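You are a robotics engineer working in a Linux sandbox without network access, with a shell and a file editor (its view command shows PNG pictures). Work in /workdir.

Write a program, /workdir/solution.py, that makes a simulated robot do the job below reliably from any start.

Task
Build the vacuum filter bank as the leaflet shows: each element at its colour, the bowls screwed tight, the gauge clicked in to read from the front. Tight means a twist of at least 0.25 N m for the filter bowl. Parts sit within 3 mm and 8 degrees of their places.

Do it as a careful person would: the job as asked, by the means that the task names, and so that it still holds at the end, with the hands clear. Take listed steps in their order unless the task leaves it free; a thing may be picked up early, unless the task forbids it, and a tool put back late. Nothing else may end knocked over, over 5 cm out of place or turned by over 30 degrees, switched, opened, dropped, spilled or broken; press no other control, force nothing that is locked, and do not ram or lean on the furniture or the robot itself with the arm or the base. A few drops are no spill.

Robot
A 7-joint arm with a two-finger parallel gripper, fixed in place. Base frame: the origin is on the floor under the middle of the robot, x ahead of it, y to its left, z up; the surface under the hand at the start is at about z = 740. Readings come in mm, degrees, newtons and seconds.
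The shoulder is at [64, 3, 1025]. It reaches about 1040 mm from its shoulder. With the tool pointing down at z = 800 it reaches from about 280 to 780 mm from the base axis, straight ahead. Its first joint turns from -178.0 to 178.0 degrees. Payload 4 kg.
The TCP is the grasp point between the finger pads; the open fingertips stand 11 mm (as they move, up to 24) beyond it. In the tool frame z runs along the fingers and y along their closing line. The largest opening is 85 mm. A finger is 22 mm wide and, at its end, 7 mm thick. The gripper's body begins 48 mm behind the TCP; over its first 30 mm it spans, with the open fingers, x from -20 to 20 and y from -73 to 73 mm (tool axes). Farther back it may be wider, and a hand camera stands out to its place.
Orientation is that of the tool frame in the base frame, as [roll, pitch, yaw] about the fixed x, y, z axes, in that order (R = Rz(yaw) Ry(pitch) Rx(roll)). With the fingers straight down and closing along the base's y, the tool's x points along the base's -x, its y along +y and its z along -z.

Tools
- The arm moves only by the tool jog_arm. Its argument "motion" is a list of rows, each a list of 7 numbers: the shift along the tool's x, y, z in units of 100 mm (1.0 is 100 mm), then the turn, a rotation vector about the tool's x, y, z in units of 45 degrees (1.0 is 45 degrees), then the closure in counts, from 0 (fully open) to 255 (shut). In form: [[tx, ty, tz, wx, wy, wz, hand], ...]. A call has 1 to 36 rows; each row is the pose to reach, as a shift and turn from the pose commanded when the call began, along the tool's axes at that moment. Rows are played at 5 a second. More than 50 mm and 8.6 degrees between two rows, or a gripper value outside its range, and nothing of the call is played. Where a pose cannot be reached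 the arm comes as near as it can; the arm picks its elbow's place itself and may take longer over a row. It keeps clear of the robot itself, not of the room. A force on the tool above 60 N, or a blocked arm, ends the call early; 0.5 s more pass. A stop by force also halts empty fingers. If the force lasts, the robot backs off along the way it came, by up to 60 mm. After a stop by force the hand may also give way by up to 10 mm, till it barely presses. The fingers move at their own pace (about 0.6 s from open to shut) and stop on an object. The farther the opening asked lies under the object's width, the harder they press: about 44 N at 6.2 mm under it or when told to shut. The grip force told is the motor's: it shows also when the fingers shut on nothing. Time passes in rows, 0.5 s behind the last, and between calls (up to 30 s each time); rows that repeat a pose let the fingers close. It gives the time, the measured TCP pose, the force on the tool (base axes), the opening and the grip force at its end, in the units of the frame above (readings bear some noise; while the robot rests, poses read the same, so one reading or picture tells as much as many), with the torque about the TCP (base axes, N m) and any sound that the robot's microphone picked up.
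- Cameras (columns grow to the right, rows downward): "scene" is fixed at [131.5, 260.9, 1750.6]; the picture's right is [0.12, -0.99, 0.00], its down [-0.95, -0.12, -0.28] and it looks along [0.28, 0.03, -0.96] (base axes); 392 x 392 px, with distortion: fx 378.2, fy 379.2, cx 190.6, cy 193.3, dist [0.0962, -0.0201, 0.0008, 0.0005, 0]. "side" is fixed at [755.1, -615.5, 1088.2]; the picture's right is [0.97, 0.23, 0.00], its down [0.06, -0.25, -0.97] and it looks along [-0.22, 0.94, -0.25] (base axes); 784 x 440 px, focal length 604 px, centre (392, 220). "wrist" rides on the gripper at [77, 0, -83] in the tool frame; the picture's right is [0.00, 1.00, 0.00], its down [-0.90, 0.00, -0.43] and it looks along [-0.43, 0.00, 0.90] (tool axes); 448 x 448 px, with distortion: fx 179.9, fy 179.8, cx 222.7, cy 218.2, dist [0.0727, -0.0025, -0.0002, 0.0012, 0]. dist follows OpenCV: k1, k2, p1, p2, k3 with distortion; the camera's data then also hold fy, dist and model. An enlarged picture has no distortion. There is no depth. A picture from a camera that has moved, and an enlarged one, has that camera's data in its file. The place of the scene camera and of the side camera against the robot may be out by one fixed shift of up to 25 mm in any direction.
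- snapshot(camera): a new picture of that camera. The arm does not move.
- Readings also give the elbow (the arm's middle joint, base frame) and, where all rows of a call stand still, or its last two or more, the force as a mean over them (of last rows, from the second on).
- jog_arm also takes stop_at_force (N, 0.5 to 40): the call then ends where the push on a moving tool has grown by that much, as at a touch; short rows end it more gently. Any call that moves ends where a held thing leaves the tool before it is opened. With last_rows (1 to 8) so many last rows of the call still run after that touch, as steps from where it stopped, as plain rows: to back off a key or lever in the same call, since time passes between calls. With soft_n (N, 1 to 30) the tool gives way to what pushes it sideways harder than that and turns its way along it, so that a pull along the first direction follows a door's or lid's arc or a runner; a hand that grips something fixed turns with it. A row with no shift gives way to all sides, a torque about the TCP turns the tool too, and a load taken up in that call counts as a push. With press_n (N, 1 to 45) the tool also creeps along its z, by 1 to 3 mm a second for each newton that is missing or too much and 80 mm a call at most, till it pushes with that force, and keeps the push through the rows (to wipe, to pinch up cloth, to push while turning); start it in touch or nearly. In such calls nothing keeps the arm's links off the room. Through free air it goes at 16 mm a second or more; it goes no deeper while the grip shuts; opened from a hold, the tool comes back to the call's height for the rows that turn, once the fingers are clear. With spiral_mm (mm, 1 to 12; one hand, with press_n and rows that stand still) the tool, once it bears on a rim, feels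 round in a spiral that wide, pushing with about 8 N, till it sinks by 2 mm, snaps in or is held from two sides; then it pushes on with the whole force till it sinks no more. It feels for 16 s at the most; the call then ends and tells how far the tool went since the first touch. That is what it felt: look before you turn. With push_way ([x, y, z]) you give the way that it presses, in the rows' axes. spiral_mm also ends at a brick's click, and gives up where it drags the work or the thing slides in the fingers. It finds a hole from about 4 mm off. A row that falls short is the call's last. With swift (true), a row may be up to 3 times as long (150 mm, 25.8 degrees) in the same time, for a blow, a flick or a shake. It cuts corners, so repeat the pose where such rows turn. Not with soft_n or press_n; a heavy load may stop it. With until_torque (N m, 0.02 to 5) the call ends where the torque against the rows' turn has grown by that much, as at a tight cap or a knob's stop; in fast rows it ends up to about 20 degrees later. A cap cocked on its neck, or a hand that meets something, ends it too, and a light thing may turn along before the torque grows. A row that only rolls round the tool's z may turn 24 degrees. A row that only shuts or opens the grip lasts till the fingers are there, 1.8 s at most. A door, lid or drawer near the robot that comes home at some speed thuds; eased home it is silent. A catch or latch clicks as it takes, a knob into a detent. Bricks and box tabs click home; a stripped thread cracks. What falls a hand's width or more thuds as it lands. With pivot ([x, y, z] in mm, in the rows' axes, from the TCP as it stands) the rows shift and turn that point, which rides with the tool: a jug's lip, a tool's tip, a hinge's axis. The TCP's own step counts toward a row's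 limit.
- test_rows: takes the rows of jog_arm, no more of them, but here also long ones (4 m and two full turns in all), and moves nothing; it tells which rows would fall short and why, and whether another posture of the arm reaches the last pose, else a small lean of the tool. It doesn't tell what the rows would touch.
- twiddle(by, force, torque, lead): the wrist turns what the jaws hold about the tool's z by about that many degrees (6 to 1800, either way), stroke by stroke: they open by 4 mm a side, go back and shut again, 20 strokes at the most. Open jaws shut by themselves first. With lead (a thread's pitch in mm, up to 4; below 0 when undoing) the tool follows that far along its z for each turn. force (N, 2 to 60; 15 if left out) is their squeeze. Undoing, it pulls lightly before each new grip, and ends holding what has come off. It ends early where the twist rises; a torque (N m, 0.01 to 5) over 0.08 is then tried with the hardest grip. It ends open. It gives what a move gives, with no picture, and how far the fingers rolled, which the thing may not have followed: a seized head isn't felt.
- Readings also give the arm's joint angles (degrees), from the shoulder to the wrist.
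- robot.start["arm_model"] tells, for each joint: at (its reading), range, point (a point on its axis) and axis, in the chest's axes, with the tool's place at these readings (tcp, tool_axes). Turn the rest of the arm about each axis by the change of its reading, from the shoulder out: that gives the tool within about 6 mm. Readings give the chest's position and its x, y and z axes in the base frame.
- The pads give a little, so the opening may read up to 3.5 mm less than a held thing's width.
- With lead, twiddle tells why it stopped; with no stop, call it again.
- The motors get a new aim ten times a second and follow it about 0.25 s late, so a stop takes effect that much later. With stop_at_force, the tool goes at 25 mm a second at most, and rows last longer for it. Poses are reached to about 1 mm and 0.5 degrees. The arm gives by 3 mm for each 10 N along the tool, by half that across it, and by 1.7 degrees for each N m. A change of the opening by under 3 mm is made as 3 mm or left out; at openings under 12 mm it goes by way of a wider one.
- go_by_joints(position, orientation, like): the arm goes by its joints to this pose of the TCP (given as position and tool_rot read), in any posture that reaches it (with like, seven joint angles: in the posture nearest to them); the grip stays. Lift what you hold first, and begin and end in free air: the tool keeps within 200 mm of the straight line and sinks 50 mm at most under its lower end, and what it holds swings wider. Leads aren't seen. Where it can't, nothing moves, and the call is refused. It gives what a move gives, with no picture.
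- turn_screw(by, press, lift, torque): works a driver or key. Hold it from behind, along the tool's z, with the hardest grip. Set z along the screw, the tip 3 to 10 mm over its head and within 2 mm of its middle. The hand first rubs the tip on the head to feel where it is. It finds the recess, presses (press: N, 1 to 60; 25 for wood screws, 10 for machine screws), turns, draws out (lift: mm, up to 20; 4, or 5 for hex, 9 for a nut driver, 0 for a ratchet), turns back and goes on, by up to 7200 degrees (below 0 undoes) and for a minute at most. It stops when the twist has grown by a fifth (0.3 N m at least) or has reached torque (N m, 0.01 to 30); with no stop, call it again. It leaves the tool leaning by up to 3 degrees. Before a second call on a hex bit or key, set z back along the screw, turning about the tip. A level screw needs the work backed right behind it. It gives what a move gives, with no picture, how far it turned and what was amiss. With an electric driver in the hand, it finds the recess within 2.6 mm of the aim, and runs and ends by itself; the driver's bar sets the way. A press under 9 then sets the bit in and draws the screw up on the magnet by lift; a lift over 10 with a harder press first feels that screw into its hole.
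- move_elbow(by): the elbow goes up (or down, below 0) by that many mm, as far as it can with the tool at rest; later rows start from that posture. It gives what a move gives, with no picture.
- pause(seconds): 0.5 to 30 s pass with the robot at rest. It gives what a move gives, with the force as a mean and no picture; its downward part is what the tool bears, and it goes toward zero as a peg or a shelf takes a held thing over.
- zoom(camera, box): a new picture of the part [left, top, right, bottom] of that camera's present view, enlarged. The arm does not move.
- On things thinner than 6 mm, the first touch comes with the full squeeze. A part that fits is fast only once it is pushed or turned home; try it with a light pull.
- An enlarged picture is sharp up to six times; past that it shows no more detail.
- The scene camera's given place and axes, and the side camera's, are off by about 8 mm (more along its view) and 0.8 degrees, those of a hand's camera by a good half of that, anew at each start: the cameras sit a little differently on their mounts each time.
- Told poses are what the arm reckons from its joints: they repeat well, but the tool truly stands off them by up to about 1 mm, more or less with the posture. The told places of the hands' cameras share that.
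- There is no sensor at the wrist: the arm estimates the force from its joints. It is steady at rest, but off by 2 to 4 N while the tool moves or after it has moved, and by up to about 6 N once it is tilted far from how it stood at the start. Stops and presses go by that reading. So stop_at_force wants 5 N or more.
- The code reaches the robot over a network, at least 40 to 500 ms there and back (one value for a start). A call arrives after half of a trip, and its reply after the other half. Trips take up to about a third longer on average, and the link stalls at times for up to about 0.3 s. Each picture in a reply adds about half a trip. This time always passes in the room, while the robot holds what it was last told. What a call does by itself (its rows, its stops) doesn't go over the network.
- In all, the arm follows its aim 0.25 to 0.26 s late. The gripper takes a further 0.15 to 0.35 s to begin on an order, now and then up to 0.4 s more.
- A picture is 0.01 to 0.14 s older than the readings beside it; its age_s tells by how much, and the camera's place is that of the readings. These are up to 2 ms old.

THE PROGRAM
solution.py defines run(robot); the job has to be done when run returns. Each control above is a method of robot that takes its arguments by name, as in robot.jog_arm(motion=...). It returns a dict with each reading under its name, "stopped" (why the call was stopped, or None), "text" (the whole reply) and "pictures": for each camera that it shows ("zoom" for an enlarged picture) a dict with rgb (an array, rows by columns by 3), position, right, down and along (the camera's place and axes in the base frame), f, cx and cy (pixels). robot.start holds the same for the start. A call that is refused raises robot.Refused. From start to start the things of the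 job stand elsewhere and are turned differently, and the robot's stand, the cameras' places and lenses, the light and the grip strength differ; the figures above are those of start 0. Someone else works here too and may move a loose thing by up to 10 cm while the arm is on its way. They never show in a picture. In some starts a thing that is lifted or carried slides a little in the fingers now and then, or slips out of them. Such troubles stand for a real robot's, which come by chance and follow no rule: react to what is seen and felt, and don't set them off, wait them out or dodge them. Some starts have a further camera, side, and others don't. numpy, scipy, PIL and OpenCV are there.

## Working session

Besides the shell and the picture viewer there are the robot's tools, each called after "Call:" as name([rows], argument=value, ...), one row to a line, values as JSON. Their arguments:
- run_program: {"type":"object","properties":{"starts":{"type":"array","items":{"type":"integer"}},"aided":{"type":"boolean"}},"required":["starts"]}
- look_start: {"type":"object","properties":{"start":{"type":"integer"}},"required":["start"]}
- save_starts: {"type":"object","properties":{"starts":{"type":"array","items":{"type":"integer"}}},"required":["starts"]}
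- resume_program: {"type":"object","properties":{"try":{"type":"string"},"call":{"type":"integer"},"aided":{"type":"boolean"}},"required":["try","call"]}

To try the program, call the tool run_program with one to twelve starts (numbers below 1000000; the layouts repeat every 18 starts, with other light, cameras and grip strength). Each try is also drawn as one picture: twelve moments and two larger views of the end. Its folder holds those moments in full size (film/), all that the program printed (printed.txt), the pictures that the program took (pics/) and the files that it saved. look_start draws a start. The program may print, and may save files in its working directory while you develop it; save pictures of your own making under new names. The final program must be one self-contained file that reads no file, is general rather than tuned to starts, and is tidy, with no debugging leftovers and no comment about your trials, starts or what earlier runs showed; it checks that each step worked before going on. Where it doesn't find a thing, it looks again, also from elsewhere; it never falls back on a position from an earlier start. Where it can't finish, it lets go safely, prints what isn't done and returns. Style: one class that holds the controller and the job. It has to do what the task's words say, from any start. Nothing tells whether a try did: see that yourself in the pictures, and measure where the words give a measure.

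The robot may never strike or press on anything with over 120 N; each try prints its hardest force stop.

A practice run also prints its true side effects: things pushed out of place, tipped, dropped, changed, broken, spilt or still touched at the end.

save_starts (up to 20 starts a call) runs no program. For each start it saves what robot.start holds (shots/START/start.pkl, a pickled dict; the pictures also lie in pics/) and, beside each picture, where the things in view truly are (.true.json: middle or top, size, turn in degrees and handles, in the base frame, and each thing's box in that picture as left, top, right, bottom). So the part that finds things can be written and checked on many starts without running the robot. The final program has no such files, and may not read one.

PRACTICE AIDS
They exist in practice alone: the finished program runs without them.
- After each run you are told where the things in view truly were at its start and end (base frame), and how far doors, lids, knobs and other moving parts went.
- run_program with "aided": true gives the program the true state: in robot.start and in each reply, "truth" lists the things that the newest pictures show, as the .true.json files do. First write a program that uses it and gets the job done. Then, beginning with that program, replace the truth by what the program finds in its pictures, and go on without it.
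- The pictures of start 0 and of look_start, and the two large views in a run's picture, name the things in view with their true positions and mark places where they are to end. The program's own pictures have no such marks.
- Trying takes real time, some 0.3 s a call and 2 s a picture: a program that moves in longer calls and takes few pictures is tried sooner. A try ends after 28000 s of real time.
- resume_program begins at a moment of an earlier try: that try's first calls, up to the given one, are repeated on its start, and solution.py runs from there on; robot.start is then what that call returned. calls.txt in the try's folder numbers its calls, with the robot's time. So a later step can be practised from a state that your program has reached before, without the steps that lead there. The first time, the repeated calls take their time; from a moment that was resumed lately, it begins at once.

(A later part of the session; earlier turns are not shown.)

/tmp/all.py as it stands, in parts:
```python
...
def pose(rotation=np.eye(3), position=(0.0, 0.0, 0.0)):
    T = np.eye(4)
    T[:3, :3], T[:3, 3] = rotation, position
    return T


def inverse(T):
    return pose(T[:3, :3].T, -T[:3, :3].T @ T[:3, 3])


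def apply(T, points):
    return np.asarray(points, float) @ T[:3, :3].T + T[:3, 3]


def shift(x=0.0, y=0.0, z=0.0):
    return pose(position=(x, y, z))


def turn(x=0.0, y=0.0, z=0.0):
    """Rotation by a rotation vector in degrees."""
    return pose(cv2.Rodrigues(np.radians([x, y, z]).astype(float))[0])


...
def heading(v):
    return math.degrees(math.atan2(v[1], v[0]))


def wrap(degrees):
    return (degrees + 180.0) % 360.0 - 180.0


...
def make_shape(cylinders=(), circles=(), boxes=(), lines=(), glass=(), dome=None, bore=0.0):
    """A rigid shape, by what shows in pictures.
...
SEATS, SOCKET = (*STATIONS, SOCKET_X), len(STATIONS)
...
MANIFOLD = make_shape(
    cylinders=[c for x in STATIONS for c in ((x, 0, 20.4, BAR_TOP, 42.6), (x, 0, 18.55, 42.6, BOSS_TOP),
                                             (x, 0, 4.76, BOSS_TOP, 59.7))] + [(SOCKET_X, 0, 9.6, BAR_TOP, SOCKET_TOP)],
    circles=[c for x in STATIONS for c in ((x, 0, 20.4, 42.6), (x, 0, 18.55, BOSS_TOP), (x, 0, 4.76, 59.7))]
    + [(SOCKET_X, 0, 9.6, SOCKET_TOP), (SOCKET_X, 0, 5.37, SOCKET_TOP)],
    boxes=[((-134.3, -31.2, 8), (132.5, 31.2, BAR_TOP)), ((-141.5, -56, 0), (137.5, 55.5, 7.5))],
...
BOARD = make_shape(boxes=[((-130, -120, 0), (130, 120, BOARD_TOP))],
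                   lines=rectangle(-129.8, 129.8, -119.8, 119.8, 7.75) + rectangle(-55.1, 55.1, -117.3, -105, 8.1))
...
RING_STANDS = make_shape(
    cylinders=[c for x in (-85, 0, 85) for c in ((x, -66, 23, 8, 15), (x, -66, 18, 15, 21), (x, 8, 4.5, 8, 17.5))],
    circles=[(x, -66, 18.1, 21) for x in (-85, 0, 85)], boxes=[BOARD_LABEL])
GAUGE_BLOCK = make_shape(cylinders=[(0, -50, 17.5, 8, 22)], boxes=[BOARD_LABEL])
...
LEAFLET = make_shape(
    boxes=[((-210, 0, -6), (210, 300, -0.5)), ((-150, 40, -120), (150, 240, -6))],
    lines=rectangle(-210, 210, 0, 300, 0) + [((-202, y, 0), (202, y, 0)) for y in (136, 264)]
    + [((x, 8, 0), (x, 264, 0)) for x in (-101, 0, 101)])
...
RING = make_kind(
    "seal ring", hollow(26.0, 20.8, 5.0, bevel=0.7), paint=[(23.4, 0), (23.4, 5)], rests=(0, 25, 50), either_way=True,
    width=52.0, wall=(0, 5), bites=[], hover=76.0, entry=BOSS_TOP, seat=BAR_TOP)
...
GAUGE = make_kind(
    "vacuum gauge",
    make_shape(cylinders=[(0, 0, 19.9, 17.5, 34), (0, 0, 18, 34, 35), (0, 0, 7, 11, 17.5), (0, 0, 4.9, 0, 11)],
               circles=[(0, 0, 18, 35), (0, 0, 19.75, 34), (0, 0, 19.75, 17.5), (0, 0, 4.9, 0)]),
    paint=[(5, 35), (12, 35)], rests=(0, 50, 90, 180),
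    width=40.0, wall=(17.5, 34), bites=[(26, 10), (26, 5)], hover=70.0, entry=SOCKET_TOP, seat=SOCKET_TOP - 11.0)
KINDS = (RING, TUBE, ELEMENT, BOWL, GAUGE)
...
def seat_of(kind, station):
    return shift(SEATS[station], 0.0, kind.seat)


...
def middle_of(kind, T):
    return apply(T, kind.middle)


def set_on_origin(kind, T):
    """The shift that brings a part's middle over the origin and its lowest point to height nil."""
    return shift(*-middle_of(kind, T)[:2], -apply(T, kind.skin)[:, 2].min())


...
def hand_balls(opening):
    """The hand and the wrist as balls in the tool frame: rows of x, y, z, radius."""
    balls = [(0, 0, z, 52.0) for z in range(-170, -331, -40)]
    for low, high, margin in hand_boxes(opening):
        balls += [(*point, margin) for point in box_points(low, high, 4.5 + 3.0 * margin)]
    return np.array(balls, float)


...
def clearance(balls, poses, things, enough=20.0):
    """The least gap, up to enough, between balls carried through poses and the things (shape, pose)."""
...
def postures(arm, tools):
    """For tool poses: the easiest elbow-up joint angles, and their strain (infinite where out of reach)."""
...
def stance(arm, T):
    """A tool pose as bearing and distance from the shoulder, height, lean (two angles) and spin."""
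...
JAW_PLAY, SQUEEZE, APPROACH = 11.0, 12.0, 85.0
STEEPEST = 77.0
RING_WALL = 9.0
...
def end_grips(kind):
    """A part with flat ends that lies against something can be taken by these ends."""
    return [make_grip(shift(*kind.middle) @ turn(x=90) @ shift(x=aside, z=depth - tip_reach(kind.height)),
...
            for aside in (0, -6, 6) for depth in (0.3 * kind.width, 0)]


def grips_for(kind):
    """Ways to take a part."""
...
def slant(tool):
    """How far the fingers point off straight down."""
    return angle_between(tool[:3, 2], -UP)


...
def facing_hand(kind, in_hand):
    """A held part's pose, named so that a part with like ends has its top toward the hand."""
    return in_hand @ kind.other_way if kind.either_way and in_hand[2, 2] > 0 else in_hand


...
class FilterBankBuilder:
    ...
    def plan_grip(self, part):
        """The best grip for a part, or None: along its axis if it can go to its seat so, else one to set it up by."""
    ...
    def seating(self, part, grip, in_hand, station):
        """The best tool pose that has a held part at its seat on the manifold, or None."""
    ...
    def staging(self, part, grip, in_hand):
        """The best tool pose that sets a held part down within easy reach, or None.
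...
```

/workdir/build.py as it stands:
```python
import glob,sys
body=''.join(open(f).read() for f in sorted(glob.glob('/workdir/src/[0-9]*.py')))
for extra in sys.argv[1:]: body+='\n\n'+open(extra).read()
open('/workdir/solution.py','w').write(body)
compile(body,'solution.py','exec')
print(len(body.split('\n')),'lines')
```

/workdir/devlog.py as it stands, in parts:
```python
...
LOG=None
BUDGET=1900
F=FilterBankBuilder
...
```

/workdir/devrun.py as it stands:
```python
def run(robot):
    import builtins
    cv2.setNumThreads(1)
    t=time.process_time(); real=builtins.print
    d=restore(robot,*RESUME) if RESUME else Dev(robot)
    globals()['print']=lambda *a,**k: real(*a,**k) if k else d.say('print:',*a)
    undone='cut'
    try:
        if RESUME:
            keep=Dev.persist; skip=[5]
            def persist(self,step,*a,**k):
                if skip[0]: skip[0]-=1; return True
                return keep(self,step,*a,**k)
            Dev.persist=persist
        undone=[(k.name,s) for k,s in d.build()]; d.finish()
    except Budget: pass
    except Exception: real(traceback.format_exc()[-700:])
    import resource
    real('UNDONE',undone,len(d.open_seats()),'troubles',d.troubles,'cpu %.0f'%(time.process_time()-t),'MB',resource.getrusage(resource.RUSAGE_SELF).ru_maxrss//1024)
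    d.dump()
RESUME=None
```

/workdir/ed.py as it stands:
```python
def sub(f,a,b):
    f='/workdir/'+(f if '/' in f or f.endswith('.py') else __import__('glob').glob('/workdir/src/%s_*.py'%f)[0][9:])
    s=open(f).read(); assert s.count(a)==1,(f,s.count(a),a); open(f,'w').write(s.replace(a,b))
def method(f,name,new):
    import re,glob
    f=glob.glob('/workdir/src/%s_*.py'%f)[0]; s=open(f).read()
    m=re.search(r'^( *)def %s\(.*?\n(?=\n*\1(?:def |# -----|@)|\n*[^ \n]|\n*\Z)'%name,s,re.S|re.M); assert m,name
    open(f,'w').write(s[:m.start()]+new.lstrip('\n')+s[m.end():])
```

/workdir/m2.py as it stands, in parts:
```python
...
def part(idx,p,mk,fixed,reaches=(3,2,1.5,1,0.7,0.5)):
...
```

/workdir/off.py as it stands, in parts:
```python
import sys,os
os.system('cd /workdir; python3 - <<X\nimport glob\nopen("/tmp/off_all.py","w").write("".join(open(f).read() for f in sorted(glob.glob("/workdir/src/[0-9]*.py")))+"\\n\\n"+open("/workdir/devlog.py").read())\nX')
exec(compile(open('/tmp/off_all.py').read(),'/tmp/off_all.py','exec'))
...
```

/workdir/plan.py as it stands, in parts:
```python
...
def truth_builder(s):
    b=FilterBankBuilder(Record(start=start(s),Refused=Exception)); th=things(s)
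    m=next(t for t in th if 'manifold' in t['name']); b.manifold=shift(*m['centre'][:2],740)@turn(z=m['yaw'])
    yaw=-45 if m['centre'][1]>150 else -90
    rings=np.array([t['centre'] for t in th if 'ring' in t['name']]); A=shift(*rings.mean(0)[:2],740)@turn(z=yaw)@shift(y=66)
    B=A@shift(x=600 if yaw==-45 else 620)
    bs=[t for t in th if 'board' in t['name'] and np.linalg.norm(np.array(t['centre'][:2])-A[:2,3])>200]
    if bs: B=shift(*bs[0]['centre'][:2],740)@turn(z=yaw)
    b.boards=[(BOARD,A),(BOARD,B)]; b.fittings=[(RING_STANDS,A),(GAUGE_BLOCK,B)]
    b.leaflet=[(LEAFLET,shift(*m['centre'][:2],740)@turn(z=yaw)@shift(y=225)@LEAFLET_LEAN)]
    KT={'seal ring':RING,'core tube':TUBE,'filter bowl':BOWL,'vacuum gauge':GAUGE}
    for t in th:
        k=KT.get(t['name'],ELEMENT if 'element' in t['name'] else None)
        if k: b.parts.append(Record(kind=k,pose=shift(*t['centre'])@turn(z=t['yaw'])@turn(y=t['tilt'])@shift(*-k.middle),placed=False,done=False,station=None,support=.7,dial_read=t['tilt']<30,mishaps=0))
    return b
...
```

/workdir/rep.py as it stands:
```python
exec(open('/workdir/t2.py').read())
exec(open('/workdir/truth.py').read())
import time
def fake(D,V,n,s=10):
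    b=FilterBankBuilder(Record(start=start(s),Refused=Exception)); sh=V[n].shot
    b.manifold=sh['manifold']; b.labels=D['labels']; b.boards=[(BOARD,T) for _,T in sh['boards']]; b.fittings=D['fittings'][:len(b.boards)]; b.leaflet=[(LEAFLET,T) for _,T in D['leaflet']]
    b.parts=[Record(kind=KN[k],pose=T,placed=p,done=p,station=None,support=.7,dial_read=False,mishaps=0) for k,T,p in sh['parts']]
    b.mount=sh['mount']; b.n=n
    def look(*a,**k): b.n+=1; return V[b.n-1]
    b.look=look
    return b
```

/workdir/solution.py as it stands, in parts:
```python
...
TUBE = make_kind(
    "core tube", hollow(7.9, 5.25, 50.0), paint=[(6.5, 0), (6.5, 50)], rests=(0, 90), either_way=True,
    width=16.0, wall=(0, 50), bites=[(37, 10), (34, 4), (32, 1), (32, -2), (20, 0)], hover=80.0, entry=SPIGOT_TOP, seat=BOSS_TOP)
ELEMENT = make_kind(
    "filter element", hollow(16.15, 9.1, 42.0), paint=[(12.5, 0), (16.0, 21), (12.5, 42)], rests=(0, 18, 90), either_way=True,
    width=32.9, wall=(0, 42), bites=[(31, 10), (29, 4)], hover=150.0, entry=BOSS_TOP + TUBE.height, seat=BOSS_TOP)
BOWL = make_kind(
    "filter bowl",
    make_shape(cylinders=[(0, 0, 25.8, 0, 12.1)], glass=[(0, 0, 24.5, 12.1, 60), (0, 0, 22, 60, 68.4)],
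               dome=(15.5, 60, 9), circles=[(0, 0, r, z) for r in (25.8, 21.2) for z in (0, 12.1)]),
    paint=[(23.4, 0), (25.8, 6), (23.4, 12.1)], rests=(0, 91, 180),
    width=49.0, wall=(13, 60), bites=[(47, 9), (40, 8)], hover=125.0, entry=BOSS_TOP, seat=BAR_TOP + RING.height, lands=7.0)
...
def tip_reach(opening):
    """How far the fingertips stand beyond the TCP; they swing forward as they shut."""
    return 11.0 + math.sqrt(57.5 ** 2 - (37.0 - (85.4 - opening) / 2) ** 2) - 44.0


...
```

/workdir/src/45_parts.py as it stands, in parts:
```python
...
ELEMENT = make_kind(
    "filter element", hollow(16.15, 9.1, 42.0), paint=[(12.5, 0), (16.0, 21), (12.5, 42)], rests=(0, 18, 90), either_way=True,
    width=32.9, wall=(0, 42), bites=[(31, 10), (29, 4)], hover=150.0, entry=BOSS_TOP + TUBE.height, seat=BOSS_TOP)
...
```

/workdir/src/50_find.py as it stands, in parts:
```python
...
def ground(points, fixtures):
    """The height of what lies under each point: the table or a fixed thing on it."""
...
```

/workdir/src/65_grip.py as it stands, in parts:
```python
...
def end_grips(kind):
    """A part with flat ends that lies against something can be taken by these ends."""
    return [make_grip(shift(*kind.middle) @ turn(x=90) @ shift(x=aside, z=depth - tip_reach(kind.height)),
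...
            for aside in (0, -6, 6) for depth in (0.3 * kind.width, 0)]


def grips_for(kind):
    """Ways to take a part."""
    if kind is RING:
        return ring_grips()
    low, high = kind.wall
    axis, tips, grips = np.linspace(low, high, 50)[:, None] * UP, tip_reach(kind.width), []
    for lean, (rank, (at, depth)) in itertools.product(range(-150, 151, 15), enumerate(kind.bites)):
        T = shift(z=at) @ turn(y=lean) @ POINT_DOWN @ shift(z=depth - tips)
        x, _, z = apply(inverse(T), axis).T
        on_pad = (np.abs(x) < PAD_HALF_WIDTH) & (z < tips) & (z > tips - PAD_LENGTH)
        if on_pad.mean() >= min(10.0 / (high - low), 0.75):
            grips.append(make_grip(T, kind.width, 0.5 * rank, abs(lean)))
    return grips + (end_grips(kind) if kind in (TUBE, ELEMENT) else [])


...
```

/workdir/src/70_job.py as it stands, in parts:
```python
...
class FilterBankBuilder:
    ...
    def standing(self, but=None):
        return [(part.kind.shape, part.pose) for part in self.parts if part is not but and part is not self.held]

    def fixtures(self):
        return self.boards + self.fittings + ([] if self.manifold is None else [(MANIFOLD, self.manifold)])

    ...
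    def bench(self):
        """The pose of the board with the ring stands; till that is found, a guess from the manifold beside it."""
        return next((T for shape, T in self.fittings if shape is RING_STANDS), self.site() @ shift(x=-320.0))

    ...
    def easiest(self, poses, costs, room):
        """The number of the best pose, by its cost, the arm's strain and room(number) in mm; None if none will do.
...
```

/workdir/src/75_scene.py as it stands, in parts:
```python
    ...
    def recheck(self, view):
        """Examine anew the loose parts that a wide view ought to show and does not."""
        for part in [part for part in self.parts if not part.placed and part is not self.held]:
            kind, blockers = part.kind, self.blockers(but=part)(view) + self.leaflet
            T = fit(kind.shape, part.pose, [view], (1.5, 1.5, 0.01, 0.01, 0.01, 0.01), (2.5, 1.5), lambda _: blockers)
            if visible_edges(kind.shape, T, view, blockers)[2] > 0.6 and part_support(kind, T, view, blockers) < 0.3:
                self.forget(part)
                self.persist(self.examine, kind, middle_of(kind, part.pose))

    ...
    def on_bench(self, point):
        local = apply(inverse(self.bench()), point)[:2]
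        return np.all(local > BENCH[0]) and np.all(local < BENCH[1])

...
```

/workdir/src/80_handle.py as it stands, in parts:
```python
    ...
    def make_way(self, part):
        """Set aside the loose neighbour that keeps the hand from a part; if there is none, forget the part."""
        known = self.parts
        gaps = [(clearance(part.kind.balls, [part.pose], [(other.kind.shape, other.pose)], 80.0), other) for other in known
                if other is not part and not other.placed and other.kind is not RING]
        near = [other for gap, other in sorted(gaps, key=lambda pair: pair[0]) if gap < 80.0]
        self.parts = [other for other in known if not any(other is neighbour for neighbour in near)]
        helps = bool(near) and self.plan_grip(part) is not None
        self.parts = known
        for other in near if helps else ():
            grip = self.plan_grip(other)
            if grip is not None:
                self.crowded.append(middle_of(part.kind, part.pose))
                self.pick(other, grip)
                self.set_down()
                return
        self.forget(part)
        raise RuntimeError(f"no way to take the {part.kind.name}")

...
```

```bash
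cd /workdir && sed -i 's/part_support(kind, T, view, blockers) < 0.3:/part_support(kind, T, view, blockers) < 0.36:/' src/75_scene.py && cat > mc.py <<'E'
# Monte Carlo: can a dropped part be taken?
__name__='x'
exec(open('/workdir/plan.py').read())
rng=np.random.default_rng(int(sys.argv[1])); names=sys.argv[3:]; res=collections.Counter()
for trial in range(int(sys.argv[2])):
    s=int(rng.integers(18)); b=truth_builder(s); kind=KN[[k for k in KN if names[trial%len(names)] in k][0]]
    cnt=collections.Counter(); mine=[p for p in b.parts if p.kind is kind]; i=int(rng.integers(len(mine))); part=mine[i]
    for p in b.parts:
        if KINDS.index(p.kind)<KINDS.index(kind) or any(p is q for q in mine[:i]):
            p.placed=p.done=True; p.station=cnt[p.kind.name]; cnt[p.kind.name]+=1; p.pose=b.manifold@seat_of(p.kind,p.station)
    A=part.pose[:3,3].copy(); Bp=(b.manifold@seat_of(kind,3 if kind is GAUGE else i))[:3,3]
    obst=b.fixtures()+b.standing(part)+b.leaflet
    def lay(xy,yaw,tilt):
        R=turn(z=yaw)@turn(y=tilt); T=shift(*xy)@set_on_origin(kind,R)@R
        return shift(z=ground(middle_of(kind,T)[None],b.boards+[(make_shape(boxes=[MANIFOLD.boxes[1]]),b.manifold)])[0]+.2)@T
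    for _ in range(200):
        xy=(A+rng.uniform(.1,1)*(Bp-A))[:2]+rng.normal(size=2)*35; yaw=rng.uniform(0,360)
        tilt={'seal ring':0,'core tube':90,'filter element':90,'filter bowl':91,'vacuum gauge':90}[kind.name]
        if rng.random()<.4: yaw=heading(b.bench()[:3,0])+90*rng.integers(4)+rng.normal()*3
        T=lay(xy,yaw,tilt)
        if clearance(kind.balls,[T],obst)>0: break
    d=np.array([-math.sin(math.radians(yaw)),math.cos(math.radians(yaw))]); hit=False
    for _ in range(int(rng.uniform(0,120 if kind is not RING else 30))):
        N=lay(xy+1.5*d,yaw,tilt)
        if N[2,3]>T[2,3]+1 or clearance(kind.balls,[N],[o for o in obst if not(o[0] is BOARD and N[2,3]<T[2,3]-1)])<0:
            if N[2,3]<T[2,3]-1 or (abs(N[2,3]-T[2,3])<1 and clearance(kind.balls,[N],b.boards)<0 and clearance(kind.balls,[T],b.boards)<0): xy=xy+1.5*d; T=N; continue
            hit=True; break
        xy=xy+1.5*d; T=N
    if clearance(kind.balls,[T],obst)<-.5 or not b.on_bench(T[:3,3]): continue
    part.pose=T; part.dial_read=False; t=time.time(); g=b.plan_grip(part); out='ok'
    if g is None:
        known=b.parts; b.parts=[p for p in known if p.placed or p is part]; g2=b.plan_grip(part); out='neighbour' if g2 else 'NONE'
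    elif g.width not in (kind.width,RING_WALL): out='ends'
    res[kind.name,out]+=1
    if out in('NONE','neighbour'):
        gaps=sorted((round(clearance(kind.balls,[T],[o],60),1),n) for o,n in [(o,{id(BOARD):'board',id(MANIFOLD):'man',id(RING_STANDS):'stands',id(LEAFLET):'leaf',id(GAUGE_BLOCK):'block'}.get(id(o[0]),'part')) for o in obst])[:3]
        print(s,kind.name,out,'site',apply(inverse(b.manifold),middle_of(kind,T)).round(),'yaw',round(wrap(yaw-heading(b.manifold[:3,0]))),'reach',stance(b.arm,T)[1].round(),gaps,'%.0fs'%(time.time()-t),flush=True)
print(sorted(res.items()))
E
(OMP_NUM_THREADS=1 timeout 550 python3 mc.py 1 130 tube element > /tmp/mc1.txt &  OMP_NUM_THREADS=1 timeout 550 python3 mc.py 2 130 bowl gauge ring > /tmp/mc2.txt; wait); cat /tmp/mc1.txt /tmp/mc2.txt
```

```text
[(('core tube', 'ends'), 20), (('core tube', 'ok'), 39), (('filter element', 'ends'), 12), (('filter element', 'ok'), 50)]
17 filter bowl neighbour site [250. 116.  26.] yaw 174 reach 613.0 [(0.3, 'board'), (28.1, 'part'), (28.7, 'part')] 1s
4 filter bowl NONE site [162.  14.  34.] yaw 82 reach 526.0 [(0.2, 'board'), (0.9, 'man'), (55.2, 'part')] 1s
13 filter bowl NONE site [159.  19.  26.] yaw 94 reach 603.0 [(1.3, 'man'), (3.2, 'board'), (56.6, 'part')] 0s
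13 filter bowl neighbour site [268. -73.  34.] yaw -91 reach 615.0 [(0.2, 'board'), (0.2, 'part'), (7.6, 'block')] 1s
3 seal ring neighbour site [-283.   28.   11.] yaw 95 reach 601.0 [(0.2, 'board'), (0.6, 'part'), (8.3, 'stands')] 1s
7 filter bowl NONE site [193. 209.  26.] yaw 1 reach 771.0 [(9.7, 'leaf'), (60, 'block'), (60, 'board')] 0s
17 vacuum gauge NONE site [159. -16.  20.] yaw 157 reach 439.0 [(0.3, 'man'), (6.2, 'board'), (60, 'block')] 1s
12 seal ring neighbour site [-257.   35.   11.] yaw -141 reach 509.0 [(0.2, 'board'), (0.6, 'part'), (1.9, 'stands')] 2s
16 filter bowl NONE site [315. 164.  26.] yaw -36 reach 724.0 [(28.1, 'board'), (60, 'block'), (60, 'board')] 0s
13 filter bowl neighbour site [345.  12.  34.] yaw -94 reach 725.0 [(0.2, 'board'), (0.7, 'part'), (27.4, 'part')] 2s
5 vacuum gauge NONE site [155.  14.  20.] yaw 96 reach 503.0 [(0.7, 'man'), (16.5, 'board'), (58.7, 'part')] 0s
17 filter bowl neighbour site [250. -57.  34.] yaw -125 reach 495.0 [(0.2, 'board'), (0.5, 'part'), (5.3, 'block')] 4s
16 filter bowl neighbour site [371.  27.  34.] yaw 93 reach 639.0 [(0.2, 'board'), (0.9, 'part'), (46.5, 'part')] 0s
2 filter bowl NONE site [110.  68.  26.] yaw 176 reach 515.0 [(0.3, 'man'), (3.3, 'board'), (28.0, 'part')] 1s
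[(('filter bowl', 'NONE'), 5), (('filter bowl', 'neighbour'), 5), (('filter bowl', 'ok'), 28), (('seal ring', 'neighbour'), 2), (('seal ring', 'ok'), 40), (('vacuum gauge', 'NONE'), 2), (('vacuum gauge', 'ok'), 33)]
```

```bash
cd /workdir && python3 - <<'E'
exec(open('/workdir/ed.py').read())
method('80','plan_grip','''
    def plan_grip(self, part):
        """The best grip for a part, or None: along its axis if it can go to its seat so, else one to set it up by."""
        kind, styles, grips = part.kind, grips_for(part.kind), []
        ends = [np.eye(4), kind.other_way] if kind.either_way else [np.eye(4)]
        spins = [turn(z=heading(part.pose[2, :3]) + spin) for spin in range(0, 360, 15)]
        for spin, end, (style, grip) in itertools.product(spins, ends, enumerate(styles)):
            grip = Record(**{**vars(grip), "pose": spin @ end @ grip.pose, "direct": grip.lean == 0, "style": style})
            tool = part.pose @ grip.pose
            if slant(tool) > STEEPEST or abs(tool[2, 1]) > (0.8 if grip.direct else 0.52):
                continue
            if grip.direct and kind is GAUGE:
                grip.direct = part.dial_read and self.seating(part, grip, inverse(grip.pose), SOCKET) is not None
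            if not grip.direct:
                grip.cost += 12.0 + (grip.lean / 50) ** 2 if grip.lean < STEEPEST else 24.0 + ((grip.lean - 90) / 50) ** 2
                grip.cost += 20.0 * tool[2, 1] ** 2
            grip.cost += (slant(tool) / 40) ** 2
            grips.append(grip)
        tools = [part.pose @ grip.pose for grip in grips]

        @functools.lru_cache(maxsize=None)
        def can_set_down(style):
            return self.staging(part, styles[style], facing_hand(kind, inverse(styles[style].pose))) is not None

        def room(k):
            grip, opening = grips[k], grips[k].width + grips[k].play
            way = [tools[k] @ shift(z=-back) for back in (grip.slack, 15, 30, 50, APPROACH)] + [shift(z=40) @ tools[k]]
            gap = self.room(way[:1], [opening, grip.width], part)
            if gap <= 0 or (kind is not RING and clearance(hand_balls(round(opening)), way[:1], [(kind.shape, part.pose)]) < 1):
                return 0.0
            gap = min(gap, self.room(way[1:], [opening], part))
            return gap if gap > 0 and (grip.direct or can_set_down(grip.style)) else 0.0

        strain = postures(self.arm, [tool @ shift(z=-APPROACH) for tool in tools])[1]
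        k = self.easiest(tools, [grip.cost for grip in grips] + 0.3 * strain, room)
        return None if k is None else grips[k]
''')
E
(OMP_NUM_THREADS=1 timeout 550 python3 mc.py 3 200 bowl gauge > /tmp/mc1.txt &  OMP_NUM_THREADS=1 timeout 550 python3 mc.py 2 130 bowl gauge ring > /tmp/mc2.txt; wait); grep -v neighbour.site /tmp/mc1.txt /tmp/mc2.txt -h
```

```text
5 filter bowl NONE site [-46. 206.  26.] yaw 8 reach 702.0 [(1.0, 'leaf'), (60, 'block'), (60, 'board')] 0s
10 vacuum gauge NONE site [159. -20.  20.] yaw 117 reach 423.0 [(0.8, 'man'), (6.2, 'board'), (57.7, 'part')] 1s
0 vacuum gauge NONE site [155.  -2.  20.] yaw 96 reach 545.0 [(0.8, 'man'), (8.3, 'board'), (57.1, 'part')] 1s
13 vacuum gauge NONE site [154. -25.  20.] yaw 92 reach 575.0 [(0.8, 'man'), (10.9, 'board'), (56.7, 'part')] 1s
10 filter bowl NONE site [157.  48.  26.] yaw -72 reach 517.0 [(0.4, 'board'), (0.5, 'man'), (17.0, 'part')] 1s
12 filter bowl NONE site [-50. -67.  26.] yaw -1 reach 385.0 [(0.2, 'man'), (18.2, 'part'), (19.2, 'part')] 2s
5 vacuum gauge NONE site [155. -34.  20.] yaw 98 reach 457.0 [(0.8, 'man'), (20.1, 'board'), (58.7, 'part')] 1s
8 vacuum gauge NONE site [172. -15.  20.] yaw -88 reach 448.0 [(0.2, 'board'), (16.7, 'man'), (60, 'block')] 1s
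[(('filter bowl', 'NONE'), 3), (('filter bowl', 'neighbour'), 9), (('filter bowl', 'ok'), 75), (('vacuum gauge', 'NONE'), 5), (('vacuum gauge', 'ok'), 85)]
13 filter bowl NONE site [159.  19.  26.] yaw 94 reach 603.0 [(1.3, 'man'), (3.2, 'board'), (56.6, 'part')] 1s
17 vacuum gauge NONE site [159. -16.  20.] yaw 157 reach 439.0 [(0.3, 'man'), (6.2, 'board'), (60, 'block')] 2s
5 vacuum gauge NONE site [155.  14.  20.] yaw 96 reach 503.0 [(0.7, 'man'), (16.5, 'board'), (58.7, 'part')] 1s
2 filter bowl NONE site [110.  68.  26.] yaw 176 reach 515.0 [(0.3, 'man'), (3.3, 'board'), (28.0, 'part')] 1s
[(('filter bowl', 'NONE'), 2), (('filter bowl', 'neighbour'), 3), (('filter bowl', 'ok'), 33), (('seal ring', 'neighbour'), 2), (('seal ring', 'ok'), 40), (('vacuum gauge', 'NONE'), 2), (('vacuum gauge', 'ok'), 33)]
```

```bash
cd /workdir && python3 - <<'E'
exec(open('/workdir/ed.py').read())
sub('65',"kind.height, 8.0 + abs(aside) / 30 + 2.0 * (depth == 0), lean=90.0)\n            for aside in (0, -6, 6) for depth in (0.3 * kind.width, 0)]","kind.height, 8.0 + abs(aside) / 30 + 0.4 * less, lean=90.0)\n            for aside in (0, -6, 6) for less in (0, 5)]")
sub('65',"z=depth - tip_reach(kind.height)),","z=0.3 * kind.width - less - tip_reach(kind.height)),")
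sub('65',"(end_grips(kind) if kind in (TUBE, ELEMENT) else [])","([] if kind is BOWL else end_grips(kind))")
sub('devlog.py','BUDGET=1900','BUDGET=2300')
E
python3 plan.py 5 7 12 | cut -c1-150; python3 build.py devlog.py devrun.py && python3 -m pyflakes solution.py 2>/dev/null | head; cp solution.py /tmp/sol_042.py
```

```text
5 filter element from [ 79. 825. 783.   2. -30.   4.] lean 30 to site [-285.  -30.    8.] [ 74. 557. 791.  27. -12.  66.] then True 0.2s
5 filter bowl from [ 24. 617. 783. -24. -20. 130.] lean 60 to site [225.  75.   8.] [ 22. 596. 801. -59.  -8. -82.] then True 0.2s
5 vacuum gauge from [ 14. 552. 785. -10.  14.  36.] lean 75 to site [420. -30.   8.] [ -2. 599. 779.  74. -11.  82.] then True 1.0s
7 core tube from [ 81. 630. 771.  -7. -13. 152.] lean 75 to site [ 180. -105.    8.] [  8. 493. 774.  75.   2.  92.] then True 7.5s
7 filter bowl from [  4. 744. 807.  -0. -15.  -1.] lean 15 to site [210. -60.   8.] [ 11. 544. 807.  -8. -13. -31.] then True 0.3s
7 vacuum gauge from [  5. 657. 784.  23.   1. -45.] lean 75 to site [345. -60.   8.] [ -1. 625. 779.  74. -11.  81.] then True 1.0s
12 core tube from [ 63. 786. 791.  -1. -15.  -4.] lean 15 to site [-150.  105.    0.] [ 57. 555. 791.  -9. -12. -37.] then True 0.7s
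2071 lines
```

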